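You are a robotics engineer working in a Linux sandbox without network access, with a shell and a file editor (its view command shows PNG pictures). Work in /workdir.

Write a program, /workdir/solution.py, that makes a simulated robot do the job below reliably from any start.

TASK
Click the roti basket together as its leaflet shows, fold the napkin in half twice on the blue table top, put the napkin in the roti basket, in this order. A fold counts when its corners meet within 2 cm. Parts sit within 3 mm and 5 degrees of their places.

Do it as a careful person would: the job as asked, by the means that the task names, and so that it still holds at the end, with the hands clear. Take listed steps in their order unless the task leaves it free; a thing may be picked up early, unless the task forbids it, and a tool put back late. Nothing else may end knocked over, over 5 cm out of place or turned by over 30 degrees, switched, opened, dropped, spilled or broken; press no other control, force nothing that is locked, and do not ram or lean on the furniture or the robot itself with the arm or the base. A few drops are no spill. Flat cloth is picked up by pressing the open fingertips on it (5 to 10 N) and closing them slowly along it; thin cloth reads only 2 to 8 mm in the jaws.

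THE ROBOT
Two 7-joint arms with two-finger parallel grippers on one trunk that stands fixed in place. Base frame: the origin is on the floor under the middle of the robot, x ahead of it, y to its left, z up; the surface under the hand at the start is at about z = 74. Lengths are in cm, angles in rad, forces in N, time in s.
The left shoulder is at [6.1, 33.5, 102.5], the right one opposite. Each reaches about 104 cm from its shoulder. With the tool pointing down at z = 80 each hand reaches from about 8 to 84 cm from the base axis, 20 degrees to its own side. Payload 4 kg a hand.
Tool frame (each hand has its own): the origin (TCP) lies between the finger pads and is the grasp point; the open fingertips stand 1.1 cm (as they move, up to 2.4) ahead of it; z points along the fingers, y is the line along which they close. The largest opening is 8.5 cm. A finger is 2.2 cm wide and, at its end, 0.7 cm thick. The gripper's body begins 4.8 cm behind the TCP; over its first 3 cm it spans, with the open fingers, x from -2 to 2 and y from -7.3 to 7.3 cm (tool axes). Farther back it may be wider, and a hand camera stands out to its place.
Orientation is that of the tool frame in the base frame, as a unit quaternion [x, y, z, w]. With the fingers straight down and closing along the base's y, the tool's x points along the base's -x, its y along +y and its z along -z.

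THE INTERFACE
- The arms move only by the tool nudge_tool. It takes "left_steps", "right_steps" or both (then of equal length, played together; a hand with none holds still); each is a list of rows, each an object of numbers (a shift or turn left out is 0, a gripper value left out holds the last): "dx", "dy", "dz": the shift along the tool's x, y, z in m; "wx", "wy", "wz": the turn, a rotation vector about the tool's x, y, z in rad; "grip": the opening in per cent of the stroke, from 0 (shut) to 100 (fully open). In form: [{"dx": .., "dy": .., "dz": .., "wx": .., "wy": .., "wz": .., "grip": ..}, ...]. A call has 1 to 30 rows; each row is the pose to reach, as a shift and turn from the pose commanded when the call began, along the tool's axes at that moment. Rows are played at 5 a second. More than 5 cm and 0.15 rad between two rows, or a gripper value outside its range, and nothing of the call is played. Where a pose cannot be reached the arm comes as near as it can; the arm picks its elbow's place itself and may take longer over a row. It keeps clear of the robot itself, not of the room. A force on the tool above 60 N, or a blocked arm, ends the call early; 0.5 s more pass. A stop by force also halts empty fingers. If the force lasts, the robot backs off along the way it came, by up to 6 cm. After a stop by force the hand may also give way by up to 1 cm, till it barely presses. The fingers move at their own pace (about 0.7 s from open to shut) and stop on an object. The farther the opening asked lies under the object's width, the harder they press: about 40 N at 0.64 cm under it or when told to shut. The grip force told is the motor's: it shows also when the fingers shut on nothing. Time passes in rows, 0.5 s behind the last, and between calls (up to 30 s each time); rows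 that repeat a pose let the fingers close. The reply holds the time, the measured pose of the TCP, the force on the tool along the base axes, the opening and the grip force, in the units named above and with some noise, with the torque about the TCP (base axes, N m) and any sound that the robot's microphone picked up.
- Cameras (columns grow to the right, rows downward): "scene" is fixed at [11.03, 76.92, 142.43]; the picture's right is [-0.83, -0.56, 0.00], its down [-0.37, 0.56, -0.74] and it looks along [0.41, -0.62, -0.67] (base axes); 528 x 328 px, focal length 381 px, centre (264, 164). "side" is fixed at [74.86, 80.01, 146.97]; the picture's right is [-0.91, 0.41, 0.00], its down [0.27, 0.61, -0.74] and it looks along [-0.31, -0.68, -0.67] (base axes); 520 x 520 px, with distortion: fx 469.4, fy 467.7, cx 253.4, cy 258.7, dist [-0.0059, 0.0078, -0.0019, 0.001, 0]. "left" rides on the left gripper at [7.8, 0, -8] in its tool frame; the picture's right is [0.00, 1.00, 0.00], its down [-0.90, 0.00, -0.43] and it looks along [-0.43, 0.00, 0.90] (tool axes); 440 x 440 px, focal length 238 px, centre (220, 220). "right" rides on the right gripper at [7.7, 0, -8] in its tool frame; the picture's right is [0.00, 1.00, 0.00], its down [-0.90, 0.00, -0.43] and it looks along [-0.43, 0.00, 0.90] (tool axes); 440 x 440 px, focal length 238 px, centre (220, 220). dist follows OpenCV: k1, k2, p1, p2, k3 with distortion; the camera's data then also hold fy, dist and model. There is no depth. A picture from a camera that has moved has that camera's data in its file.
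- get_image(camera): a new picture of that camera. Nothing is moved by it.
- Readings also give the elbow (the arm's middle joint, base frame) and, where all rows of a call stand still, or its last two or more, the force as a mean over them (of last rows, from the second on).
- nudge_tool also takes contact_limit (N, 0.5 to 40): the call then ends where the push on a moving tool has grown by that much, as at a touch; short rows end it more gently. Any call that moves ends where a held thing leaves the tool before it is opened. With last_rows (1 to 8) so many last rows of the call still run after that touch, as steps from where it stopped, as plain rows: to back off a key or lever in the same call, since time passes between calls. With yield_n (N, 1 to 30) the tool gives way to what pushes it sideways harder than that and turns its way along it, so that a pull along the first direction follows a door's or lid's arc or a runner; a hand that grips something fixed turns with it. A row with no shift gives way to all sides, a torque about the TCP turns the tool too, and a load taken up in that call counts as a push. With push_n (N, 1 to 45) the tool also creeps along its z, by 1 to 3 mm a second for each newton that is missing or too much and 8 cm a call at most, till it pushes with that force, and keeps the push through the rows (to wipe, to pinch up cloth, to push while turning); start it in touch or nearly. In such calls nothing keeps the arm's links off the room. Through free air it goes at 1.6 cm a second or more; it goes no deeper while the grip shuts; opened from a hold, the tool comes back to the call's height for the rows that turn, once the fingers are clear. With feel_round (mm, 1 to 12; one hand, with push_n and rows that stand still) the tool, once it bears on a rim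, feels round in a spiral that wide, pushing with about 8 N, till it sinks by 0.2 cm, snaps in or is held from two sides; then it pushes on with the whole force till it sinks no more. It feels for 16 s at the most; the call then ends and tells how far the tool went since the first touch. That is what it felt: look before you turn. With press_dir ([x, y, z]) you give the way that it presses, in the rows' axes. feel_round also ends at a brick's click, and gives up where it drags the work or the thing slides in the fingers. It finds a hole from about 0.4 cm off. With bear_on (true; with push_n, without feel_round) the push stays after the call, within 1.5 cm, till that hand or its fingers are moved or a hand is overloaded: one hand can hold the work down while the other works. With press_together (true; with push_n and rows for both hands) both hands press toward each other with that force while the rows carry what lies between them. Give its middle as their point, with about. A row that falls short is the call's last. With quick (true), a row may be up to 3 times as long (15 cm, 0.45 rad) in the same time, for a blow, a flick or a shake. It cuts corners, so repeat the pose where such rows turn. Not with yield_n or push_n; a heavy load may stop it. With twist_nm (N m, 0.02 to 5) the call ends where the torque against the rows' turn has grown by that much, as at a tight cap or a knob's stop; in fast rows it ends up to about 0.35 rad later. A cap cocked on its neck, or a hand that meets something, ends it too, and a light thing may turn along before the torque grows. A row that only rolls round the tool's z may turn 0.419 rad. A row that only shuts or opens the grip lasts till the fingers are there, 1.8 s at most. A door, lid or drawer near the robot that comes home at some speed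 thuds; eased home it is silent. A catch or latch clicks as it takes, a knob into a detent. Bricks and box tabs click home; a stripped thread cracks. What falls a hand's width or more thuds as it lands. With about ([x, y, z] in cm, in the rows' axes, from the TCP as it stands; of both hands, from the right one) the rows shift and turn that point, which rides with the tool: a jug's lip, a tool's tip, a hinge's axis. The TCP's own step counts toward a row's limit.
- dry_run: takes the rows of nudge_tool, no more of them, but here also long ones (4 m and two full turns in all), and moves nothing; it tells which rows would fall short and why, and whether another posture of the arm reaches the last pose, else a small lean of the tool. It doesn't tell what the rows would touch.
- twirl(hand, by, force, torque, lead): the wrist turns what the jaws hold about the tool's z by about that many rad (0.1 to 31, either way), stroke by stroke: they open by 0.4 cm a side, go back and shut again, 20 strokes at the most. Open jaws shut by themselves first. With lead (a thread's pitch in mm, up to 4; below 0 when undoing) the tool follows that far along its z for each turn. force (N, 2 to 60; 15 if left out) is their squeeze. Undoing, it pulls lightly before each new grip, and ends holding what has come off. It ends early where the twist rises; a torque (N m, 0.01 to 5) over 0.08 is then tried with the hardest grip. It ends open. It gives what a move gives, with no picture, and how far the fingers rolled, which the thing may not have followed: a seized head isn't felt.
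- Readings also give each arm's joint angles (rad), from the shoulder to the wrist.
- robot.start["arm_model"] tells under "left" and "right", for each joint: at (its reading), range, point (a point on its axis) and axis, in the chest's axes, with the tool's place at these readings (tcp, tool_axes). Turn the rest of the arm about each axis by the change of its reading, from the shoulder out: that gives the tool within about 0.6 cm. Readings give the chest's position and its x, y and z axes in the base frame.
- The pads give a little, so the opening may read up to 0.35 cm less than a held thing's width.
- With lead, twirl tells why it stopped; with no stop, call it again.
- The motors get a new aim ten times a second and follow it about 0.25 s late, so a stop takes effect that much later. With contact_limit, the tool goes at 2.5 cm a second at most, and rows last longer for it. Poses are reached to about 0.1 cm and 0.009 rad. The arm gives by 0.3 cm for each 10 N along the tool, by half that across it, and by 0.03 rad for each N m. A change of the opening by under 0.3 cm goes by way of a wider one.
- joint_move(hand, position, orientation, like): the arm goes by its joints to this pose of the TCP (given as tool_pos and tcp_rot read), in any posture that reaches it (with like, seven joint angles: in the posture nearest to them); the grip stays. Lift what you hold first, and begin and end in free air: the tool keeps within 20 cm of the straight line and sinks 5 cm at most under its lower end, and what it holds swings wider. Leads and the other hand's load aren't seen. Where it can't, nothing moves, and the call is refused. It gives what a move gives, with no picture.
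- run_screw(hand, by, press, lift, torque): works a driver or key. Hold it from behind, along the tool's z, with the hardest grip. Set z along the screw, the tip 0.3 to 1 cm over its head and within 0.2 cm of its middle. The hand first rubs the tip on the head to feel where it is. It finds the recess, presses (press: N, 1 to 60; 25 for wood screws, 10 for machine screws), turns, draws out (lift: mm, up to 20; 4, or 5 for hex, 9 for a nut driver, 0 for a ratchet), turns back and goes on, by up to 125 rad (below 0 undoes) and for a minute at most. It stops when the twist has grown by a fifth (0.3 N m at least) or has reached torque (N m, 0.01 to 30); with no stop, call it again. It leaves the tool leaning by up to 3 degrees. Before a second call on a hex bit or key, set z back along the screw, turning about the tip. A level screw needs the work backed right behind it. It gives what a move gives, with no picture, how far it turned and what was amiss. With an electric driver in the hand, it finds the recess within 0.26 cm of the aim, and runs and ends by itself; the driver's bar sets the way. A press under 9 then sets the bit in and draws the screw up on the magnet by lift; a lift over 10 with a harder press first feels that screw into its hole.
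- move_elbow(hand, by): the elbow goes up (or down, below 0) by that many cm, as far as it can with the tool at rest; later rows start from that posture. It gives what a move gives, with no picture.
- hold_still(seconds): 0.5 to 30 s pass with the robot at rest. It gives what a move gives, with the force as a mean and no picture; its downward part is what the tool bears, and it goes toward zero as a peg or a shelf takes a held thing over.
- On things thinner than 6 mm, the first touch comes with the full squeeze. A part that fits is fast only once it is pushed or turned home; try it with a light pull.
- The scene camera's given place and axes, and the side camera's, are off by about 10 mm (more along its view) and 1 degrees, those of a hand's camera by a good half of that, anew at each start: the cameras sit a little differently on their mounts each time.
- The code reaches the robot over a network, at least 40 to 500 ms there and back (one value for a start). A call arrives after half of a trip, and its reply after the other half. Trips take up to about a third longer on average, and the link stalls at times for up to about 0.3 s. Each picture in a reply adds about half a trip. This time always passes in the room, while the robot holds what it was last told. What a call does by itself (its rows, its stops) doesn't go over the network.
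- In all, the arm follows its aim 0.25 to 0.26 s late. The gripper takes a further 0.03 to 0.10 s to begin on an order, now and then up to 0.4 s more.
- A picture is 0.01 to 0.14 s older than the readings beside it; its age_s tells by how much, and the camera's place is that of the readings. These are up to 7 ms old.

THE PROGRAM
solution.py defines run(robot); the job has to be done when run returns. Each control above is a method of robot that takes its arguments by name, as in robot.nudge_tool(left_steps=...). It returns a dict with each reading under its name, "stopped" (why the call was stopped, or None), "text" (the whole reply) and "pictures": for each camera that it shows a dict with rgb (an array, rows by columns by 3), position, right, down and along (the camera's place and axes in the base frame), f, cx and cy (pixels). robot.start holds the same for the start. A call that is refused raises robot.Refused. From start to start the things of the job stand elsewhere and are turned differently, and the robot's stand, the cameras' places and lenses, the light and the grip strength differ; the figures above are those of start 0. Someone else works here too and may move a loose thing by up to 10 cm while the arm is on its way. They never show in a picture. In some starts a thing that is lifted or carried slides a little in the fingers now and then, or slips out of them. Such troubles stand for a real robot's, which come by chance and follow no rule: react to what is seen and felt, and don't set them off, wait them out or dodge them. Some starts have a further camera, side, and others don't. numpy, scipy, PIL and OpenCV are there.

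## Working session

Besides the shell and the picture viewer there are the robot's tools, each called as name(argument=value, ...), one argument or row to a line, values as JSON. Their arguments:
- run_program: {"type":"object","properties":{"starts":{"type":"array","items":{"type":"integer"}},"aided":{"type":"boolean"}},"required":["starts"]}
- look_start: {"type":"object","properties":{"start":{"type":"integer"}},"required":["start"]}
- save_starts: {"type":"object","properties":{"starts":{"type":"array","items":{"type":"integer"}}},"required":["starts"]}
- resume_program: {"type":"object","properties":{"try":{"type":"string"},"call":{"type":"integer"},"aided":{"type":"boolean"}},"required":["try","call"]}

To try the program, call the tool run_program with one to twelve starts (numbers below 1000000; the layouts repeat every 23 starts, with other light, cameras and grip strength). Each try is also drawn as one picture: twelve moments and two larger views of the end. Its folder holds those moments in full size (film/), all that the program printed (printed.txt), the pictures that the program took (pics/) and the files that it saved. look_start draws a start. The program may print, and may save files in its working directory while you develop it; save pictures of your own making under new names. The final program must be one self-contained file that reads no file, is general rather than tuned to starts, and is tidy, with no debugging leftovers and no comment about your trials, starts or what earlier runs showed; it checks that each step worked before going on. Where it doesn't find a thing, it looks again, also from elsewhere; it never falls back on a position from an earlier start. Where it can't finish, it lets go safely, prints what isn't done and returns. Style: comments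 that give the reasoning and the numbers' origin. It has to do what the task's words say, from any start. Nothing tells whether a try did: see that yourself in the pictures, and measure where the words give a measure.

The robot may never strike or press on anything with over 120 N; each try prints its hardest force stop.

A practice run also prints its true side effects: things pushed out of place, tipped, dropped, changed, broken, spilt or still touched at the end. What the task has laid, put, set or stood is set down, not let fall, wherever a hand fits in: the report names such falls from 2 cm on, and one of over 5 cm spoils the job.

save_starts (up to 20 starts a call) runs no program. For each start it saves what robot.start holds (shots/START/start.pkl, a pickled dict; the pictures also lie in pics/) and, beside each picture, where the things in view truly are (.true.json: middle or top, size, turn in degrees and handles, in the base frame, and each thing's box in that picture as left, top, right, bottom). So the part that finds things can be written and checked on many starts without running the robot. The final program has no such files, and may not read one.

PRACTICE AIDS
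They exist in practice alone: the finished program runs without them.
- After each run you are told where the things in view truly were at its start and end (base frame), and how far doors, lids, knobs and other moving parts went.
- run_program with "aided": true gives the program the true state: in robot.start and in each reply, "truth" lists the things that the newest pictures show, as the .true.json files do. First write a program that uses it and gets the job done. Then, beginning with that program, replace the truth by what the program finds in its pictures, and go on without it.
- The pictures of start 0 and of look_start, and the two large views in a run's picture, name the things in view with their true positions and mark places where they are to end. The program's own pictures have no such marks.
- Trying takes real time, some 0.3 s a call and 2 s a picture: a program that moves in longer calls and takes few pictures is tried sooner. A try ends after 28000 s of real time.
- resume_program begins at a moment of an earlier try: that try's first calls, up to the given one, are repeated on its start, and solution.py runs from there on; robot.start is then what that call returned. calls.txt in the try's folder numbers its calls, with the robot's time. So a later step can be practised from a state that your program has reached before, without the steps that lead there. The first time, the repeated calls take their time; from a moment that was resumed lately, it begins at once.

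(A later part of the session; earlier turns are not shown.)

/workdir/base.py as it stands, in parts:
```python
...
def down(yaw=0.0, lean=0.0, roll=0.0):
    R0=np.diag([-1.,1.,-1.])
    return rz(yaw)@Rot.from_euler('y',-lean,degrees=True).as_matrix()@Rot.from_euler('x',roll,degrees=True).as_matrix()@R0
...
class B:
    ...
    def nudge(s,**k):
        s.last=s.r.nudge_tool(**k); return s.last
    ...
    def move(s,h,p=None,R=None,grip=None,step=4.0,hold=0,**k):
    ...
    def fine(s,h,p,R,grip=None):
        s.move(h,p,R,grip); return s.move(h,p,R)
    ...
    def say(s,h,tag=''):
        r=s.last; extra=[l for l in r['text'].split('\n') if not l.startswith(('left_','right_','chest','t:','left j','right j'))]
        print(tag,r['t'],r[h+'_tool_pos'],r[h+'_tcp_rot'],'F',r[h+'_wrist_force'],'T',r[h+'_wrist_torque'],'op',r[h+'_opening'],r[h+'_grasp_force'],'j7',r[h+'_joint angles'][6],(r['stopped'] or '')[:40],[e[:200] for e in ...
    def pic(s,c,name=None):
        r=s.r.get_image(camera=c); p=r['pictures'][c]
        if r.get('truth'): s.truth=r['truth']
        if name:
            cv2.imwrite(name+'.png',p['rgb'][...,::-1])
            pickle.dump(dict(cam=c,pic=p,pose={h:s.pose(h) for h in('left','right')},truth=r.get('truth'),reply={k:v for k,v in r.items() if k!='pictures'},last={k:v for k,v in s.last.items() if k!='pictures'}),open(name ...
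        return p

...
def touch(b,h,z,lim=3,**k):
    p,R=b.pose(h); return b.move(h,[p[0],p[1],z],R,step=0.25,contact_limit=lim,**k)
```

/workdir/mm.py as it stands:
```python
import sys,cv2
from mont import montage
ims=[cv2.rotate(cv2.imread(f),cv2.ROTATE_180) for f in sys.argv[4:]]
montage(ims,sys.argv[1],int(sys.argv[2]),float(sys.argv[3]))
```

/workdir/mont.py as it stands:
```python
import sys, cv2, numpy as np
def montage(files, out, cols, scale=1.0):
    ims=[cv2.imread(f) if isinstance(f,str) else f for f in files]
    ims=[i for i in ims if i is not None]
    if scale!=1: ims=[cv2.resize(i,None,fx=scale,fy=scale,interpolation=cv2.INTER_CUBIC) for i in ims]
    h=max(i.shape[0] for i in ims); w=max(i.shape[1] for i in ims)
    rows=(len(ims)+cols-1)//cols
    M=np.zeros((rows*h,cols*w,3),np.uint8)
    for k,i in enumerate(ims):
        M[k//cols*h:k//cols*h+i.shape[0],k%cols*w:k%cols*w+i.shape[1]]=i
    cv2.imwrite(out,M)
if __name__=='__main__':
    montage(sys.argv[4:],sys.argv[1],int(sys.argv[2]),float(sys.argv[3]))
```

resume_program(
  try="runs/006_start0",
  call=62,
  aided=true,
)

```text
start 0: the program ran to its end; ended at 205 s after 55 calls; force stops 0; side effects: rb basket is still touched; picture: runs/010_start0/film.png
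truly, at the start (base frame, cm): roti basket middle [57.6, -37.9, 76.2], turned -93.0 degrees; steam grid middle [49.2, 22.5, 74.8], turned 91.0 degrees; steam grid middle [48.7, 42.1, 74.8], turned 159.0 degrees; basket handle middle [68.0, 33.8, 77.2], turned -90.0 degrees; rim trim middle [43.7, -29.8, 74.6], turned -89.0 degrees; basket handle middle [68.0, 26.8, 77.2], turned -90.0 degrees; rim trim middle [74.8, -32.1, 74.6], turned -77.0 degrees; napkin middle [57.6, -2.8, 74.0], its own corners [[41.2, 12.2, 74.1], [42.6, -18.0, 74.1], [73.0, -17.3, 74.2], [71.6, 13.0, 74.1]], 100% lying open; blue table top top [70.0, -6.7, 74.0], turned -90.0 degrees; roti basket top [57.6, -37.9, 75.2], turned -93.0 degrees; roti basket leaflet middle [86.2, 4.4, 87.3], turned -90.0 degrees
truly, at the end (base frame, cm): roti basket middle [57.6, -37.9, 79.1], turned -93.0 degrees; steam grid middle [57.5, -42.9, 78.1], turned 87.0 degrees; steam grid middle [48.7, 42.1, 74.8], turned 159.0 degrees; basket handle middle [68.0, 33.8, 77.2], turned -90.0 degrees; rim trim middle [43.7, -29.8, 74.6], turned -89.0 degrees; basket handle middle [58.2, -27.0, 82.9], turned 87.0 degrees; rim trim middle [74.8, -32.1, 74.6], turned -77.0 degrees; napkin middle [57.6, -2.8, 74.0], its own corners [[41.2, 12.2, 74.1], [42.6, -18.0, 74.1], [73.0, -17.3, 74.2], [71.6, 13.0, 74.1]], 100% lying open; blue table top top [70.0, -6.7, 74.0], turned -90.0 degrees; roti basket top [57.6, -37.9, 78.0], turned -93.0 degrees
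lse right hand would fall short: row 7 (row 7: joint 7 at its end (1 is at the shoulder); short by 2.6 cm and 0.297 rad; another posture of the arm reaches the last pose)
 148.4 [51.89, -5.64, 91.13] [0.675, -0.674, -0.213, -0.212] F [0.0, -0.7, 0.1] T [-0.04, 0.0, 0.04] op 2.98 0.1 j7 -1.312  []
[0.087, 0.604, -0.176, 1.702, -0.7, 0.829, -1.312]
[([68.0, 33.8, 77.2], -90.0, 0), ([52.0, 0.2, 80.7], 179.0, 1)]
every row is in reach
at 153.6 [51.92, -0.93, 84.21] [-0.673, 0.675, 0.213, 0.213] F [0.6, 1.1, 0.3] T [0.0, 0.02, -0.01] op 2.98 0.0 j7 -1.258  []
grip 156.9 [51.97, -0.97, 84.26] [-0.673, 0.675, 0.213, 0.214] F [0.3, 0.1, 0.4] T [0.05, -0.01, 0.0] op 1.0 39.5 j7 -1.258  []
 156.9 [51.98, 4.18, 83.4] [0.66, -0.659, 0.254, 0.254] F [0.0, -0.6, 0.9] T [-0.01, 0.01, 0.02] op 1.01 40.2 j7 0.904  []
[([68.0, 33.8, 77.2], -90.0, 0), ([52.0, 0.2, 80.7], 180.0, 1)]
[ 58.17569552 -27.01507512   0.        ]
 168.7 [57.24, -27.02, 85.53] [0.027, 0.954, -0.008, 0.299] F [0.5, 0.6, 0.6] T [-0.05, 0.01, -0.02] op 1.0 39.3 j7 -2.361  []
[0.093, 0.518, -0.145, 2.176, -0.984, -0.258, -2.361]
[([68.0, 33.8, 77.2], -90.0, 0), ([58.3, -27.1, 81.9], 87.0, 1)]
in 171.4 [57.11, -27.08, 84.64] [0.027, 0.954, -0.008, 0.298] F [0.3, 0.4, 0.4] T [0.01, -0.01, 0.01] op 1.0 39.7 j7 -2.4 stopped in row 6 (right hand): the force []
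[([68.0, 33.8, 77.2], -90.0, 0), ([58.3, -27.1, 81.1], 87.0, 1)]
push5 174.5 [57.19, -27.07, 83.64] [0.027, 0.953, -0.009, 0.301] F [-1.2, 0.5, 3.8] T [-0.07, -0.01, 0.04] op 1.0 39.9 j7 -2.44  ['heard: snap']
push10 177.1 [57.21, -27.07, 83.63] [0.027, 0.953, -0.009, 0.301] F [-2.1, 0.7, 9.5] T [-0.08, 0.04, 0.0] op 1.0 39.3 j7 -2.443  []
push15 179.5 [57.25, -27.04, 83.63] [0.027, 0.952, -0.009, 0.304] F [-3.7, 0.7, 15.4] T [-0.08, 0.04, -0.02] op 1.0 39.8 j7 -2.454  []
push20 182.1 [57.25, -27.04, 83.62] [0.027, 0.951, -0.009, 0.306] F [-6.5, -0.1, 20.0] T [-0.04, 0.01, -0.02] op 1.0 39.8 j7 -2.464  []
[([68.0, 33.8, 77.2], -90.0, 0), ([58.4, -27.1, 80.0], 87.0, 0)]
tare 197.1 [47.6, -37.41, 78.09] [0.725, 0.689, -0.001, -0.001] F [0.1, -0.3, 0.6] T [-0.01, 0.04, 0.03] op 2.58 0.0 j7 -2.246  []
grip 198.6 [47.6, -37.42, 78.09] [0.725, 0.688, -0.001, -0.001] F [-0.7, 0.4, 0.9] T [-0.02, -0.04, -0.06] op 0.27 34.8 j7 -2.248  []
held 203.7 [47.45, -37.34, 80.94] [0.725, 0.688, 0.0, 0.003] F [0.3, -0.1, -2.1] T [0.02, 0.19, -0.01] op 0.27 35.0 j7 -2.21  []
[([57.6, -37.9, 79.1], -93.0, 0)] [([68.0, 33.8, 77.2], -90.0, 0), ([58.2, -27.0, 82.9], 87.0, 0)]
```

```bash
cd /workdir; d=$(ls -d runs/* | tail -1); tail -n +9 $d/printed.txt | head -12| cut -c1-360;  python3 mm.py v/m.png 3 1.0 $d/h_{see,at,l,got,over,done}.png
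```

```text
[-0.457, 1.161, -1.147, 1.761, 0.574, 0.51, 0.904] [39.98, 50.62, 119.66]
dry False right hand would fall short: row 7 (row 7: joint 7 at its end (1 is at the shoulder); short by 2.6 cm and 0.297 rad; another posture of the arm reaches the last pose)
 148.4 [51.89, -5.64, 91.13] [0.675, -0.674, -0.213, -0.212] F [0.0, -0.7, 0.1] T [-0.04, 0.0, 0.04] op 2.98 0.1 j7 -1.312  []
[0.087, 0.604, -0.176, 1.702, -0.7, 0.829, -1.312]
[([68.0, 33.8, 77.2], -90.0, 0), ([52.0, 0.2, 80.7], 179.0, 1)]
every row is in reach
at 153.6 [51.92, -0.93, 84.21] [-0.673, 0.675, 0.213, 0.213] F [0.6, 1.1, 0.3] T [0.0, 0.02, -0.01] op 2.98 0.0 j7 -1.258  []
grip 156.9 [51.97, -0.97, 84.26] [-0.673, 0.675, 0.213, 0.214] F [0.3, 0.1, 0.4] T [0.05, -0.01, 0.0] op 1.0 39.5 j7 -1.258  []
 156.9 [51.98, 4.18, 83.4] [0.66, -0.659, 0.254, 0.254] F [0.0, -0.6, 0.9] T [-0.01, 0.01, 0.02] op 1.01 40.2 j7 0.904  []
[([68.0, 33.8, 77.2], -90.0, 0), ([52.0, 0.2, 80.7], 180.0, 1)]
[ 58.17569552 -27.01507512   0.        ]
 168.7 [57.24, -27.02, 85.53] [0.027, 0.954, -0.008, 0.299] F [0.5, 0.6, 0.6] T [-0.05, 0.01, -0.02] op 1.0 39.3 j7 -2.361  []
```

View /workdir/v/m.png

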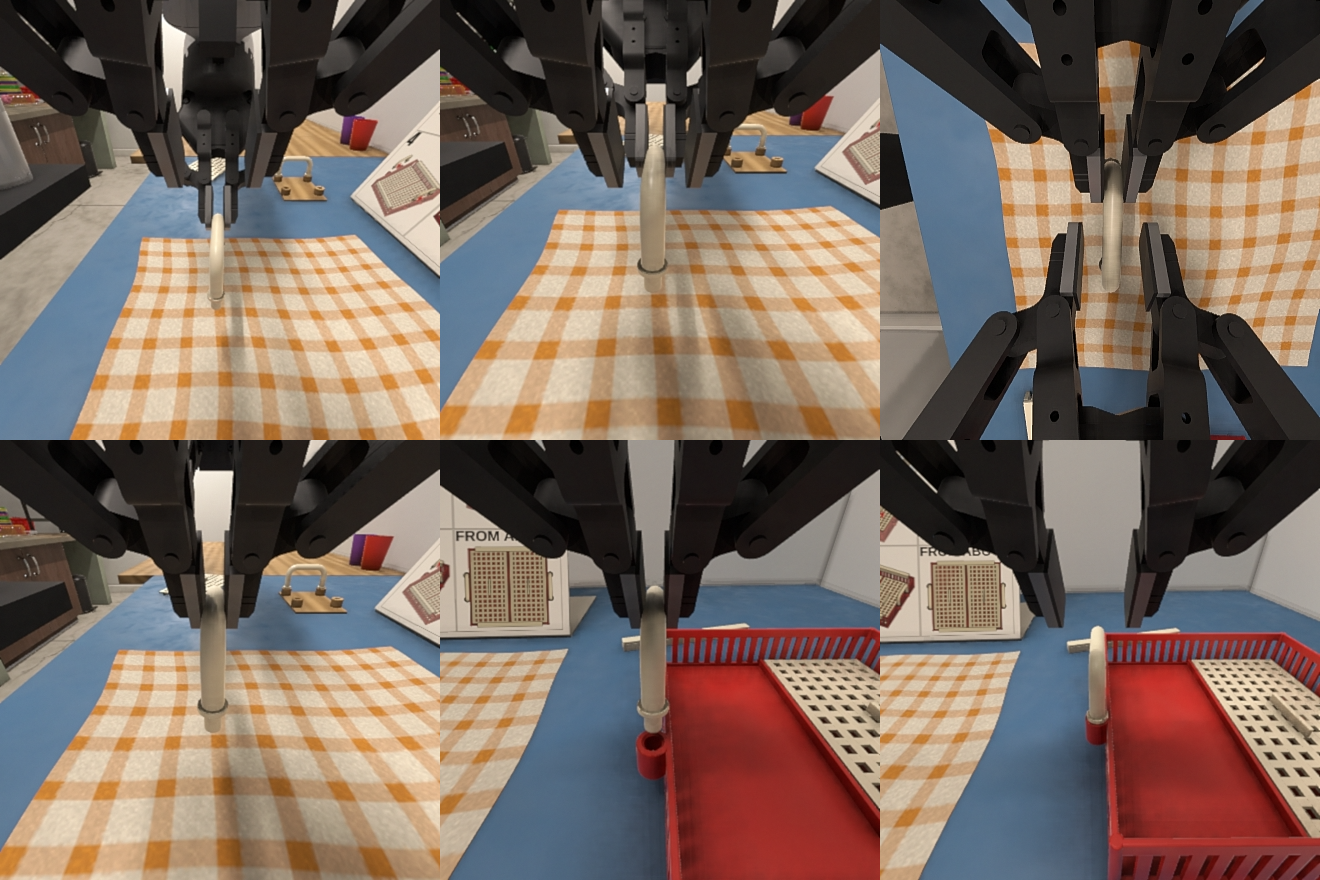

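```bash
cd /workdir
cat >> base.py <<'E'
def both(b,PL,PR,gl=None,gr=None,**k):
    while PL:
        n=min(len(PL),30)
        b.nudge(left_steps=b.rows('left',PL[:n],gl),right_steps=b.rows('right',PR[:n],gr),**k); PL=PL[n:]; PR=PR[n:]
def nap(b,name=None):
    b.pic('side',name)
    t=[t for t in b.truth if t['name']=='napkin']
    if t: print(name,t[0]['own_corners'],t[0]['top_z'],t[0].get('lies_open'),{k:v for k,v in t[0].items() if k not in('name','centre','corners','top_z','own_corners','lies_open','box')}); return np.array(t[0]['own_corners'])
E
cat > e6.py <<'E'
def run(robot):
    b=B(robot)
    A,Bc,C,D=nap(b,'n0')
    P={'left':D+[-1.2,-2.6,0],'right':C+[-1.2,2.6,0]}
    Q={'left':A+[1.2,-2.6,0],'right':Bc+[1.2,2.6,0]}
    R=down(180)
    for h in P:
        b.move(h,[60,P[h][1],88],R,grip=45); b.move(h,[*P[h][:2],80],R); b.fine(h,[*P[h][:2],77],R); touch(b,h,75); b.say(h,'touch')
    b.pic('left','n_l0')
    b.nudge(left_steps=[{}]*5,right_steps=[{}]*5,push_n=7); b.say('left'); b.say('right')
    rows=[{'grip':g} for g in np.linspace(45,0,14)]+[{'grip':0}]*3
    b.nudge(left_steps=[{}]*4+rows,right_steps=[{}]*4+rows,push_n=7); b.say('left'); b.say('right'); b.pic('left','n_l1'); nap(b,'n1')
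    def pt(h,f):
        p=P[h]+(Q[h]-P[h])*f; L=np.linalg.norm(Q[h]-P[h])/2
        Rf=down(180,-40*f)
        tip=np.array([p[0],p[1],74.3+0.75*L*np.sin(np.pi*f)**0.8+1.0*f])
        return tip-2.4*Rf[:,2],Rf
    for k,fs in enumerate([np.linspace(0.02,0.25,12),np.linspace(0.27,0.6,12),np.linspace(0.62,0.85,10),np.linspace(0.87,0.999,10)]):
        both(b,[pt('left',f) for f in fs],[pt('right',f) for f in fs]); b.say('left'); b.say('right'); nap(b,f'n{k+2}')
    b.pic('left','n_l2')
    rows=[{'grip':g} for g in np.linspace(0,45,6)]
    b.nudge(left_steps=rows,right_steps=rows); b.pic('left','n_l3'); nap(b,'n6')
    rows=[{'dz':-0.01*i} for i in range(1,9)]
    b.nudge(left_steps=rows,right_steps=rows); nap(b,'n7')
    b.move('right',[45,-35,95],down(180)); b.move('left',[50,-2,92],down(180),grip=100); b.pic('left','n_l4'); nap(b)
E
cat base.py e6.py > solution.py
```

```text
(no output)
```

run_program(
  starts=[0],
  aided=true,
)

```text
start 0: the program ran to its end; ended at 79 s after 41 calls; force stops 0; side effects: none; picture: runs/011_start0/film.png
truly, at the start (base frame, cm): roti basket middle [57.6, -37.9, 76.2], turned -93.0 degrees; steam grid middle [49.2, 22.5, 74.8], turned 91.0 degrees; steam grid middle [48.7, 42.1, 74.8], turned 159.0 degrees; basket handle middle [68.0, 33.8, 77.2], turned -90.0 degrees; rim trim middle [43.7, -29.8, 74.6], turned -89.0 degrees; basket handle middle [68.0, 26.8, 77.2], turned -90.0 degrees; rim trim middle [74.8, -32.1, 74.6], turned -77.0 degrees; napkin middle [57.6, -2.8, 74.0], its own corners [[41.2, 12.2, 74.1], [42.6, -18.0, 74.1], [73.0, -17.3, 74.2], [71.6, 13.0, 74.1]], 100% lying open; blue table top top [70.0, -6.7, 74.0], turned -90.0 degrees; roti basket top [57.6, -37.9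, 75.2], turned -93.0 degrees; roti basket leaflet middle [86.2, 4.4, 87.3], turned -90.0 degrees
truly, at the end (base frame, cm): roti basket middle [57.6, -37.9, 76.2], turned -93.0 degrees; steam grid middle [49.2, 22.5, 74.8], turned 91.0 degrees; steam grid middle [48.7, 42.1, 74.8], turned 159.0 degrees; basket handle middle [68.0, 33.8, 77.2], turned -90.0 degrees; rim trim middle [43.7, -29.8, 74.6], turned -89.0 degrees; basket handle middle [68.0, 26.8, 77.2], turned -90.0 degrees; rim trim middle [74.8, -32.1, 74.6], turned -77.0 degrees; napkin middle [46.4, -3.5, 74.3], its own corners [[40.4, 12.1, 74.1], [43.3, -17.8, 74.1], [45.7, -17.8, 75.3], [43.8, 8.7, 74.5]], 48% lying open; blue table top top [70.0, -6.7, 74.0], turned -90.0 degrees; roti basket top [57.6, -37.9, 75.2], turned -93.0 degrees; roti basket leaflet middle [86.2, 4.4, 87.3], turned -90.0 degrees
 0.332 rad; another posture of the arm reaches the last pose)
touch 26.4 [71.9, -14.64, 76.39] [1.0, 0.0, 0.001, -0.001] F [0.3, 0.2, 0.9] T [-0.01, 0.0, -0.01] op 3.84 0.5 j7 -0.339 stopped in row 5 (right hand): the force []
 28.9 [70.47, 10.42, 76.39] [1.0, 0.001, 0.002, 0.0] F [-1.7, 0.0, 7.3] T [0.0, 0.04, -0.03] op 3.86 0.9 j7 -0.243  []
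 28.9 [71.98, -14.62, 76.38] [1.0, 0.0, 0.003, -0.001] F [-1.1, 0.2, 7.7] T [-0.11, 0.09, 0.0] op 3.84 0.4 j7 -0.339  []
 39.1 [70.51, 10.14, 76.55] [1.0, 0.002, 0.003, -0.001] F [0.8, -2.2, 6.2] T [-0.07, -0.01, 0.01] op 0.12 15.8 j7 -0.253  []
 39.1 [72.02, -14.15, 76.58] [1.0, 0.002, 0.003, -0.001] F [-0.2, 2.6, 7.4] T [0.11, 0.09, 0.01] op 0.21 8.2 j7 -0.34  []
n1 [[42.6, 12.1, 74.1], [43.6, -18.2, 74.1], [73.0, -15.3, 74.0], [71.6, 11.3, 74.1]] 75.4 0.98 {}
 43.6 [62.93, 10.02, 84.28] [0.996, -0.001, 0.085, 0.003] F [0.1, -4.8, -0.2] T [-0.12, -0.02, 0.05] op 0.12 16.1 j7 -0.283  []
 43.6 [64.12, -14.75, 84.28] [0.996, -0.001, 0.086, -0.003] F [0.1, 5.0, 0.4] T [0.11, 0.03, -0.07] op 0.26 8.3 j7 -0.469  []
n2 [[42.6, 12.2, 74.1], [43.1, -18.1, 74.1], [65.9, -15.6, 81.0], [63.6, 9.9, 79.3]] 82.6 0.75 {}
 47.5 [52.49, 9.95, 87.25] [0.978, -0.002, 0.207, 0.002] F [-0.5, -6.6, -0.3] T [-0.19, -0.04, 0.01] op 0.12 16.1 j7 -0.529  []
 47.5 [54.13, -15.0, 87.27] [0.978, 0.0, 0.207, -0.002] F [-0.6, 6.3, -0.1] T [0.18, 0.0, 0.02] op 0.26 9.3 j7 -0.81  []
n3 [[42.3, 12.2, 74.1], [43.2, -18.1, 74.1], [56.8, -15.4, 84.5], [54.2, 9.6, 82.5]] 85.8 0.47 {}
 51.1 [45.43, 9.64, 82.75] [0.956, 0.001, 0.294, 0.003] F [0.0, -7.1, 0.4] T [-0.17, 0.03, -0.04] op 0.12 15.2 j7 -0.754  []
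 51.1 [46.69, -15.36, 82.75] [0.956, 0.003, 0.294, -0.001] F [-0.2, 5.9, -0.9] T [0.19, 0.02, 0.05] op 0.26 9.8 j7 -1.124  []
n4 [[42.3, 12.2, 74.1], [43.3, -18.1, 74.1], [49.9, -15.7, 80.6], [47.9, 9.3, 78.3]] 81.6 0.4 {}
 60.7 [40.81, 9.62, 77.33] [0.94, -0.002, 0.34, -0.001] F [0.7, -6.5, 0.8] T [-0.2, 0.0, -0.07] op 0.12 15.2 j7 -0.091  []
 60.7 [42.29, -15.39, 77.35] [0.941, -0.002, 0.339, 0.001] F [-0.2, 6.8, 1.5] T [0.2, 0.02, 0.05] op 0.28 9.8 j7 0.003  []
n5 [[40.5, 12.4, 74.1], [43.4, -17.7, 74.1], [45.5, -15.6, 75.7], [43.6, 9.8, 74.4]] 76.5 0.47 {}
n6 [[40.4, 12.1, 74.1], [43.3, -17.8, 74.1], [45.7, -17.7, 75.3], [43.6, 8.5, 74.8]] 76.2 0.48 {}
n7 [[40.4, 12.1, 74.1], [43.3, -17.8, 74.1], [45.7, -17.8, 75.3], [43.8, 8.7, 74.5]] 76.2 0.48 {}
None [[40.4, 12.1, 74.1], [43.3, -17.8, 74.1], [45.7, -17.8, 75.3], [43.8, 8.7, 74.5]] 76.2 0.48 {}
```

```bash
cd /workdir; d=$(ls -d runs/* | tail -1); head -12 $d/printed.txt | cut -c1-260; cat > crop.py <<'E'
import sys,cv2
from mont import montage
ims=[]
for f in sys.argv[3:]:
    i=cv2.imread(f)
    if i.shape[0]==520: i=cv2.resize(i[130:350,70:290],(440,440),interpolation=cv2.INTER_CUBIC)
    ims.append(i)
montage(ims,sys.argv[1],int(sys.argv[2]),0.85)
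E
python3 crop.py v/m.png 4 $d/n{1,2,3,4,5,6,7,_l0,_l1,_l2,_l3,_l4}.png
```

```text
n0 [[41.2, 12.2, 74.1], [42.6, -18.0, 74.1], [73.0, -17.3, 74.2], [71.6, 13.0, 74.1]] 74.2 1.0 {}
touch 13.2 [70.44, 10.5, 76.39] [1.0, 0.001, 0.0, -0.001] F [-0.1, 0.4, 0.4] T [0.0, 0.0, -0.01] op 3.88 0.1 j7 -0.243 stopped in row 5 (left hand): the force  []
dry False right hand would fall short: row 3, 4, 5, 6, 7 (row 3: joint 6, 7 at its end (1 is at the shoulder); short by 2.3 cm and 0.332 rad; another posture of the arm reaches the last pose)
touch 26.4 [71.9, -14.64, 76.39] [1.0, 0.0, 0.001, -0.001] F [0.3, 0.2, 0.9] T [-0.01, 0.0, -0.01] op 3.84 0.5 j7 -0.339 stopped in row 5 (right hand): the force []
 28.9 [70.47, 10.42, 76.39] [1.0, 0.001, 0.002, 0.0] F [-1.7, 0.0, 7.3] T [0.0, 0.04, -0.03] op 3.86 0.9 j7 -0.243  []
 28.9 [71.98, -14.62, 76.38] [1.0, 0.0, 0.003, -0.001] F [-1.1, 0.2, 7.7] T [-0.11, 0.09, 0.0] op 3.84 0.4 j7 -0.339  []
 39.1 [70.51, 10.14, 76.55] [1.0, 0.002, 0.003, -0.001] F [0.8, -2.2, 6.2] T [-0.07, -0.01, 0.01] op 0.12 15.8 j7 -0.253  []
 39.1 [72.02, -14.15, 76.58] [1.0, 0.002, 0.003, -0.001] F [-0.2, 2.6, 7.4] T [0.11, 0.09, 0.01] op 0.21 8.2 j7 -0.34  []
n1 [[42.6, 12.1, 74.1], [43.6, -18.2, 74.1], [73.0, -15.3, 74.0], [71.6, 11.3, 74.1]] 75.4 0.98 {}
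 43.6 [62.93, 10.02, 84.28] [0.996, -0.001, 0.085, 0.003] F [0.1, -4.8, -0.2] T [-0.12, -0.02, 0.05] op 0.12 16.1 j7 -0.283  []
 43.6 [64.12, -14.75, 84.28] [0.996, -0.001, 0.086, -0.003] F [0.1, 5.0, 0.4] T [0.11, 0.03, -0.07] op 0.26 8.3 j7 -0.469  []
n2 [[42.6, 12.2, 74.1], [43.1, -18.1, 74.1], [65.9, -15.6, 81.0], [63.6, 9.9, 79.3]] 82.6 0.75 {}
```

View /workdir/v/m.png

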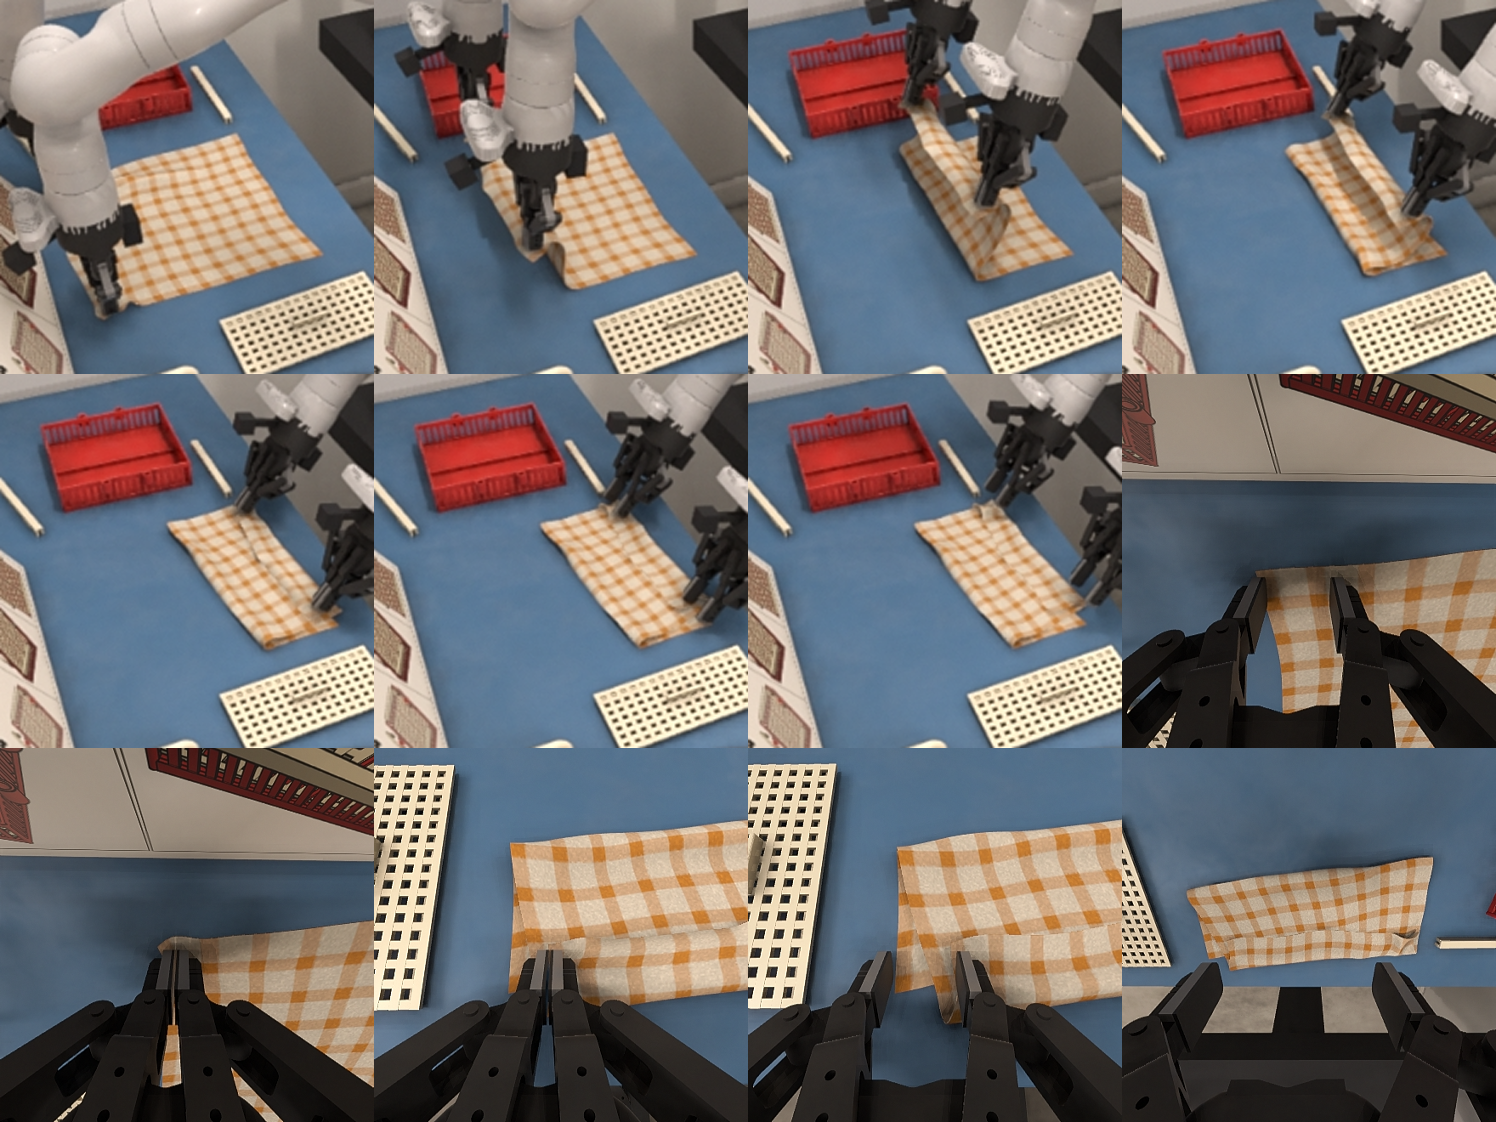

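```bash
cd /workdir; cat > e7.py <<'E'
import os
def run(robot):
    b=B(robot); print(os.getcwd(),time.time(),[k for k in os.environ if 'START' in k.upper()])
    import glob
    k=0
    while True:
        try: os.mkdir(f'/tmp/var_e7_{k}'); break
        except FileExistsError: k+=1
    W,IN,LEAN=[(4.0,0.5,45),(3.0,1.9,45),(2.0,1.3,45),(3.0,1.5,60)][k%4]; print('variant',k,W,IN,LEAN)
    A,Bc,C,D=nap(b)
    P={'left':D+[-IN,-1.6,0],'right':C+[-IN,1.6,0]}
    Q={'left':A+[0,-1.6,0],'right':Bc+[0,1.6,0]}
    RR={'left':down(-90),'right':down(90)}; g=W/0.0853
    for h in P:
        R=RR[h]
        b.move(h,[60,P[h][1],88],R,grip=g); b.move(h,[*P[h][:2],80],R); b.fine(h,[*P[h][:2],77],R); touch(b,h,75)
    b.pic('left','n_l0')
    b.nudge(left_steps=[{}]*5,right_steps=[{}]*5,push_n=7)
    rows=[{'grip':x} for x in np.linspace(g,0,10)]+[{'grip':0}]*3
    b.nudge(left_steps=[{}]*2+rows,right_steps=[{}]*2+rows,push_n=7); b.say('left'); b.say('right'); b.pic('left','n_l1'); nap(b)
    def pt(h,f):
        p=P[h]+(Q[h]-P[h])*f; L=np.linalg.norm(Q[h]-P[h])/2
        Rf=Rot.from_euler('y',-LEAN*f,degrees=True).as_matrix()@RR[h]
        tip=np.array([p[0],p[1],74.3+0.7*L*np.sin(np.pi*f)**0.8+1.2*f])
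        return tip-2.4*Rf[:,2],Rf
    for k,fs in enumerate([np.linspace(0.02,0.5,20),np.linspace(0.52,0.999,22)]):
        both(b,[pt('left',f) for f in fs],[pt('right',f) for f in fs]); b.pic('left',f'n_l{k+2}'); b.say('left'); print([t['own_corners'] for t in b.truth if t['name']=='napkin'])
    rows=[{'grip':g} for g in np.linspace(0,20,4)]
    b.nudge(left_steps=rows,right_steps=rows); b.pic('left','n_l4')
    rows=[{'dz':-0.01*i} for i in range(1,9)]
    b.nudge(left_steps=rows,right_steps=rows)
    b.move('right',[45,-35,95],down(90)); b.move('left',[50,-2,88],down(180),grip=100); b.pic('left','n_l5'); c=nap(b); print('ERR',np.linalg.norm(c[0]-c[3]),np.linalg.norm(c[1]-c[2]))
E
cat base.py e7.py > solution.py
cat > last.sh <<'E'
ls -d /workdir/runs/* | sort -V | tail -$1
E
```

```text
(no output)
```

run_program(
  starts=[0,23,46,69],
  aided=true,
)

```text
start 0: the program ran to its end; ended at 68 s after 35 calls; force stops 0; side effects: none; picture: runs/012_start0/film.png
truly, at the start (base frame, cm): roti basket middle [57.6, -37.9, 76.2], turned -93.0 degrees; steam grid middle [49.2, 22.5, 74.8], turned 91.0 degrees; steam grid middle [48.7, 42.1, 74.8], turned 159.0 degrees; basket handle middle [68.0, 33.8, 77.2], turned -90.0 degrees; rim trim middle [43.7, -29.8, 74.6], turned -89.0 degrees; basket handle middle [68.0, 26.8, 77.2], turned -90.0 degrees; rim trim middle [74.8, -32.1, 74.6], turned -77.0 degrees; napkin middle [57.6, -2.8, 74.0], its own corners [[41.2, 12.2, 74.1], [42.6, -18.0, 74.1], [73.0, -17.3, 74.2], [71.6, 13.0, 74.1]], 100% lying open; blue table top top [70.0, -6.7, 74.0], turned -90.0 degrees; roti basket top [57.6, -37.9, 75.2], turned -93.0 degrees; roti basket leaflet middle [86.2, 4.4, 87.3], turned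 -90.0 degrees
truly, at the end (base frame, cm): roti basket middle [57.6, -37.9, 76.2], turned -93.0 degrees; steam grid middle [49.2, 22.5, 74.8], turned 91.0 degrees; steam grid middle [48.7, 42.1, 74.8], turned 159.0 degrees; basket handle middle [68.0, 33.8, 77.2], turned -90.0 degrees; rim trim middle [43.7, -29.8, 74.6], turned -89.0 degrees; basket handle middle [68.0, 26.8, 77.2], turned -90.0 degrees; rim trim middle [74.8, -32.1, 74.6], turned -77.0 degrees; napkin middle [52.6, -5.4, 74.3], its own corners [[44.2, 12.3, 74.1], [41.5, -17.9, 74.1], [44.2, -18.4, 74.4], [67.1, -1.8, 74.1]], 61% lying open; blue table top top [70.0, -6.7, 74.0], turned -90.0 degrees; roti basket top [57.6, -37.9, 75.2], turned -93.0 degrees; roti basket leaflet middle [86.2, 4.4, 87.3], turned -90.0 degrees
/workdir/runs/012_start0 1797962539.848284 []
variant 1 3.0 1.9 45
None [[41.2, 12.2, 74.1], [42.6, -18.0, 74.1], [73.0, -17.3, 74.2], [71.6, 13.0, 74.1]] 74.2 1.0 {}
dry False left hand would fall short: row 3, 4 (row 3: joint 6, 7 at its end (1 is at the shoulder); short by 0.8 cm and 0.07 rad; another posture of the arm reaches the last pose)
dry False right hand would fall short: row 3, 4 (row 3: joint 6, 7 at its end (1 is at the shoulder); short by 2.0 cm and 0.14 rad; another posture of the arm reaches the last pose)
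 40.4 [69.75, 11.28, 76.51] [0.708, 0.706, 0.001, 0.002] F [0.2, -0.9, 6.4] T [-0.04, 0.0, -0.02] op 0.0 32.7 j7 -1.663  []
 40.4 [71.34, -15.54, 76.52] [0.708, -0.706, 0.001, -0.002] F [-1.6, -0.9, 7.7] T [0.02, 0.05, 0.0] op 0.18 24.5 j7 -1.761  []
None [[42.9, 12.2, 74.1], [44.1, -18.0, 74.1], [71.4, -16.9, 74.1], [72.6, 12.4, 74.1]] 75.0 0.99 {}
 47.3 [54.45, 11.05, 86.52] [0.694, 0.693, 0.138, 0.138] F [-0.8, 0.3, 0.0] T [0.02, -0.01, 0.0] op 0.0 32.5 j7 -1.676  []
[[[43.9, 12.5, 74.1], [42.7, -17.8, 74.1], [56.7, -17.4, 84.3], [71.1, 2.4, 74.1]]]
 52.4 [42.22, 10.7, 80.92] [0.663, 0.662, 0.248, 0.245] F [0.0, 1.3, -0.2] T [0.0, -0.03, -0.02] op 0.0 32.2 j7 -1.955  ['right hand out of reach, approached as far as the arm can: row 18 (row 18: joint 4 at its end (1 is at the shoulder); short by 0.5 cm and 0.017 rad)']
[[[44.2, 12.3, 74.1], [41.5, -17.9, 74.1], [45.6, -17.7, 79.4], [67.1, -1.8, 74.1]]]
None [[44.2, 12.3, 74.1], [41.5, -17.9, 74.1], [44.2, -18.4, 74.4], [67.1, -1.8, 74.1]] 76.4 0.61 {}
ERR 26.892749952357043 2.762245463386631

start 23: the program crashed; ended at 40 s after 25 calls; force stops 0; side effects: none; picture: runs/012_start23/film.png
truly, at the start (base frame, cm): roti basket middle [57.6, -37.9, 76.2], turned -93.0 degrees; steam grid middle [49.2, 22.5, 74.8], turned 91.0 degrees; steam grid middle [48.7, 42.1, 74.8], turned 159.0 degrees; basket handle middle [68.0, 33.8, 77.2], turned -90.0 degrees; rim trim middle [43.7, -29.8, 74.6], turned -89.0 degrees; basket handle middle [68.0, 26.8, 77.2], turned -90.0 degrees; rim trim middle [74.8, -32.1, 74.6], turned -77.0 degrees; napkin middle [57.6, -2.8, 74.0], its own corners [[41.2, 12.2, 74.1], [42.6, -18.0, 74.1], [73.0, -17.3, 74.2], [71.6, 13.0, 74.1]], 100% lying open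; blue table top top [70.0, -6.7, 74.0], turned -90.0 degrees; roti basket top [57.6, -37.9, 75.2], turned -93.0 degrees; roti basket leaflet middle [86.2, 4.4, 87.3], turned -90.0 degrees
truly, at the end (base frame, cm): roti basket middle [57.6, -37.9, 76.2], turned -93.0 degrees; steam grid middle [49.2, 22.5, 74.8], turned 91.0 degrees; steam grid middle [48.7, 42.1, 74.8], turned 159.0 degrees; basket handle middle [68.0, 33.8, 77.2], turned -90.0 degrees; rim trim middle [43.7, -29.8, 74.6], turned -89.0 degrees; basket handle middle [68.0, 26.8, 77.2], turned -90.0 degrees; rim trim middle [74.8, -32.1, 74.6], turned -77.0 degrees; napkin middle [59.3, -2.7, 74.0], its own corners [[43.4, 12.6, 74.1], [44.2, -17.6, 74.1], [74.3, -17.1, 74.2], [73.2, 12.4, 74.1]], 100% lying open; blue table top top [70.0, -6.7, 74.0], turned -90.0 degrees; roti basket top [57.6, -37.9, 75.2], turned -93.0 degrees; roti basket leaflet middle [86.2, 4.4, 87.3], turned -90.0 degrees
/workdir/runs/012_start23 1797962539.3100555 []
variant 0 4.0 0.5 45
None [[41.2, 12.2, 74.1], [42.6, -18.0, 74.1], [73.0, -17.3, 74.2], [71.6, 13.0, 74.1]] 74.2 1.0 {}
dry False left hand would fall short: row 4 (row 4: joint 6, 7 at its end (1 is at the shoulder); short by 4.7 cm and 0.401 rad; another posture of the arm reaches the last pose)
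dry False right hand would fall short: row 3, 4 (row 3: joint 6, 7 at its end (1 is at the shoulder); short by 1.2 cm and 0.07 rad; another posture of the arm reaches the last pose)
 38.4 [71.12, 11.32, 76.5] [0.706, 0.708, 0.001, 0.002] F [-1.3, -0.5, 7.6] T [-0.03, 0.05, 0.01] op 0.0 13.4 j7 -1.641  []
 38.4 [72.65, -15.74, 76.52] [-0.706, 0.708, -0.001, 0.004] F [-0.6, 0.8, 6.8] T [0.03, 0.04, -0.01] op 0.0 1.9 j7 -1.822  []
None [[43.4, 12.6, 74.1], [44.2, -17.6, 74.1], [74.2, -16.9, 74.0], [71.8, 12.5, 74.0]] 74.2 1.0 {}
 40.0 [69.99, 11.39, 78.01] [0.706, 0.708, 0.009, 0.012] F [0.1, 0.8, 0.7] T [0.07, 0.05, 0.01] op 0.0 13.0 j7 -1.609 stopped in row 3 (right hand): the held  []
[[[43.4, 12.6, 74.1], [44.2, -17.6, 74.1], [74.3, -17.1, 74.2], [73.2, 12.4, 74.1]]]
Traceback (most recent call last):
  File "solution.py", line 109, in run
    both(b,[pt('left',f) for f in fs],[pt('right',f) for f in fs]); b.pic('left',f'n_l{k+2}'); b.say('left'); print([t['own_corners'] for t in b.truth if t['name']=='napkin'])
    ~~~~^^^^^^^^^^^^^^^^^^^^^^^^^^^^^^^^^^^^^^^^^^^^^^^^^^^^^^^^^^
  File "solution.py", line 78, in both
    b.nudge(left_steps=b.rows('left',PL[:n],gl),right_steps=b.rows('right',PR[:n],gr),**k); PL=PL[n:]; PR=PR[n:]
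    ~~~~~~~^^^^^^^^^^^^^^^^^^^^^^^^^^^^^^^^^^^^^^^^^^^^^^^^^^^^^^^^^^^^^^^^^^^^^^^^^^^^^^^
  File "solution.py", line 21, in nudge
    s.last=s.r.nudge_tool(**k); return s.last
           ~~~~~~~~~~~~~~^^^^^
Refused: row 1 steps farther than a row can; nothing moved

start 46: the program ran to its end; ended at 54 s after 33 calls; force stops 0; side effects: none; picture: runs/012_start46/film.png
truly, at the start (base frame, cm): roti basket middle [57.6, -37.9, 76.2], turned -93.0 degrees; steam grid middle [49.2, 22.5, 74.8], turned 91.0 degrees; steam grid middle [48.7, 42.1, 74.8], turned 159.0 degrees; basket handle middle [68.0, 33.8, 77.2], turned -90.0 degrees; rim trim middle [43.7, -29.8, 74.6], turned -89.0 degrees; basket handle middle [68.0, 26.8, 77.2], turned -90.0 degrees; rim trim middle [74.8, -32.1, 74.6], turned -77.0 degrees; napkin middle [57.6, -2.8, 74.0], its own corners [[41.2, 12.2, 74.1], [42.6, -18.0, 74.1], [73.0, -17.3, 74.2], [71.6, 13.0, 74.1]], 100% lying open; blue table top top [70.0, -6.7, 74.0], turned -90.0 degrees; roti basket top [57.6, -37.9, 75.2], turned -93.0 degrees
truly, at the end (base frame, cm): roti basket middle [57.6, -37.9, 76.2], turned -93.0 degrees; steam grid middle [49.2, 22.5, 74.8], turned 91.0 degrees; steam grid middle [48.7, 42.1, 74.8], turned 159.0 degrees; basket handle middle [68.0, 33.8, 77.2], turned -90.0 degrees; rim trim middle [43.7, -29.8, 74.6], turned -89.0 degrees; basket handle middle [68.0, 26.8, 77.2], turned -90.0 degrees; rim trim middle [74.8, -32.1, 74.6], turned -77.0 degrees; napkin middle [49.7, -3.3, 74.3], its own corners [[42.5, 12.0, 74.1], [44.5, -18.3, 74.1], [49.5, -17.3, 74.3], [48.2, 10.6, 74.3]], 45% lying open; blue table top top [70.0, -6.7, 74.0], turned -90.0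 degrees; roti basket top [57.6, -37.9, 75.2], turned -93.0 degrees; roti basket leaflet middle [86.2, 4.4, 87.3], turned -90.0 degrees
/workdir/runs/012_start46 1797962541.2819514 []
variant 3 3.0 1.5 60
None [[41.2, 12.2, 74.1], [42.6, -18.0, 74.1], [73.0, -17.3, 74.2], [71.6, 13.0, 74.1]] 74.2 1.0 {}
dry False left hand would fall short: row 3, 4 (row 3: joint 7 at its end (1 is at the shoulder); short by 0.4 cm and 0.035 rad; another posture of the arm reaches the last pose)
 33.7 [70.2, 11.33, 76.53] [0.707, 0.707, 0.002, 0.003] F [-2.0, 0.2, 6.7] T [0.01, 0.08, 0.05] op 0.2 39.8 j7 -1.611  []
 33.7 [71.49, -15.64, 76.54] [0.708, -0.706, -0.001, -0.002] F [-0.5, 0.3, 6.2] T [0.0, 0.05, -0.02] op 0.21 39.7 j7 -1.618  []
None [[42.8, 12.0, 74.1], [44.3, -18.3, 74.1], [71.5, -17.3, 74.1], [70.2, 12.5, 74.0]] 75.5 0.96 {}
 39.0 [54.39, 11.15, 86.69] [0.685, 0.682, 0.181, 0.182] F [-0.1, -0.9, 0.7] T [-0.02, 0.01, 0.02] op 0.2 39.6 j7 -1.478  []
[[[42.5, 12.0, 74.1], [44.5, -18.3, 74.1], [57.0, -17.8, 84.5], [55.6, 12.3, 84.6]]]
 42.8 [44.7, 10.69, 82.92] [0.642, 0.644, 0.295, 0.293] F [-0.6, -0.4, 0.3] T [0.03, 0.01, 0.02] op 0.2 39.7 j7 -1.826  ['right hand out of reach, approached as far as the arm can: row 14 (row 14: joint 4 at its end (1 is at the shoulder); short by 0.7 cm and 0.017 rad)']
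[[[42.5, 12.0, 74.1], [44.5, -18.3, 74.1], [48.4, -18.0, 81.9], [46.6, 11.8, 81.4]]]
None [[42.5, 12.0, 74.1], [44.5, -18.3, 74.1], [49.5, -17.3, 74.3], [48.2, 10.6, 74.3]] 75.7 0.45 {}
ERR 5.872818744010412 5.10294032886923

start 69: the program ran to its end; ended at 59 s after 35 calls; force stops 0; side effects: none; picture: runs/012_start69/film.png
truly, at the start (base frame, cm): roti basket middle [57.6, -37.9, 76.2], turned -93.0 degrees; steam grid middle [49.2, 22.5, 74.8], turned 91.0 degrees; steam grid middle [48.7, 42.1, 74.8], turned 159.0 degrees; basket handle middle [68.0, 33.8, 77.2], turned -90.0 degrees; rim trim middle [43.7, -29.8, 74.6], turned -89.0 degrees; basket handle middle [68.0, 26.8, 77.2], turned -90.0 degrees; rim trim middle [74.8, -32.1, 74.6], turned -77.0 degrees; napkin middle [57.6, -2.8, 74.0], its own corners [[41.2, 12.2, 74.1], [42.6, -18.0, 74.1], [73.0, -17.3, 74.2], [71.6, 13.0, 74.1]], 100% lying open; blue table top top [70.0, -6.7, 74.0], turned -90.0 degrees; roti basket top [57.6, -37.9, 75.2], turned -93.0 degrees; roti basket leaflet middle [86.2, 4.4, 87.3], turned -90.0 degrees
truly, at the end (base frame, cm): roti basket middle [57.6, -37.9, 76.2], turned -93.0 degrees; steam grid middle [49.2, 22.5, 74.8], turned 91.0 degrees; steam grid middle [48.7, 42.1, 74.8], turned 159.0 degrees; basket handle middle [68.0, 33.8, 77.2], turned -90.0 degrees; rim trim middle [43.7, -29.8, 74.6], turned -89.0 degrees; basket handle middle [68.0, 26.8, 77.2], turned -90.0 degrees; rim trim middle [74.8, -32.1, 74.6], turned -77.0 degrees; napkin middle [58.3, -2.8, 74.0], its own corners [[42.1, 12.1, 74.1], [43.6, -18.1, 74.1], [73.7, -16.9, 74.2], [72.1, 12.9, 74.1]], 100% lying open; blue table top top [70.0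, -6.7, 74.0], turned -90.0 degrees; roti basket top [57.6, -37.9, 75.2], turned -93.0 degrees; roti basket leaflet middle [86.2, 4.4, 87.3], turned -90.0 degrees
/workdir/runs/012_start69 1797962540.965664 []
variant 2 2.0 1.3 45
None [[41.2, 12.2, 74.1], [42.6, -18.0, 74.1], [73.0, -17.3, 74.2], [71.6, 13.0, 74.1]] 74.2 1.0 {}
dry False left hand would fall short: row 4 (row 4: joint 6, 7 at its end (1 is at the shoulder); short by 5.0 cm and 0.401 rad; another posture of the arm reaches the last pose)
dry False right hand would fall short: row 3, 4 (row 3: joint 6, 7 at its end (1 is at the shoulder); short by 1.0 cm and 0.052 rad; another posture of the arm reaches the last pose)
 41.9 [70.37, 11.41, 76.53] [0.709, 0.705, -0.002, 0.004] F [-0.9, 0.4, 6.4] T [0.0, 0.01, 0.03] op 0.15 0.0 j7 -1.604  []
 41.9 [72.0, -15.41, 76.52] [0.708, -0.706, 0.002, -0.005] F [0.0, 0.9, 8.4] T [0.0, 0.03, 0.0] op 0.16 0.0 j7 -2.234  []
None [[42.1, 12.1, 74.1], [43.6, -18.1, 74.1], [73.8, -16.9, 74.0], [72.1, 12.8, 74.1]] 74.5 1.0 {}
 46.8 [54.79, 11.02, 86.94] [0.694, 0.693, 0.138, 0.137] F [0.5, -1.2, -1.1] T [0.05, 0.01, -0.01] op 0.01 25.7 j7 -1.524  []
[[[42.1, 12.1, 74.1], [43.6, -18.1, 74.1], [73.7, -16.9, 74.2], [72.1, 12.9, 74.1]]]
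 48.6 [51.39, 10.76, 86.75] [0.687, 0.688, 0.168, 0.166] F [0.1, -0.4, -0.3] T [0.05, 0.01, 0.03] op 0.01 25.5 j7 -1.555  ['right hand out of reach, approached as far as the arm can: row 5 (row 5: joint 1, 7 at its end (1 is at the shoulder); short by 0.9 cm and 0.035 rad)']
[[[42.1, 12.1, 74.1], [43.6, -18.1, 74.1], [73.7, -16.9, 74.2], [72.1, 12.9, 74.1]]]
None [[42.1, 12.1, 74.1], [43.6, -18.1, 74.1], [73.7, -16.9, 74.2], [72.1, 12.9, 74.1]] 74.2 1.0 {}
ERR 30.0106647710443 30.1240767493379
```

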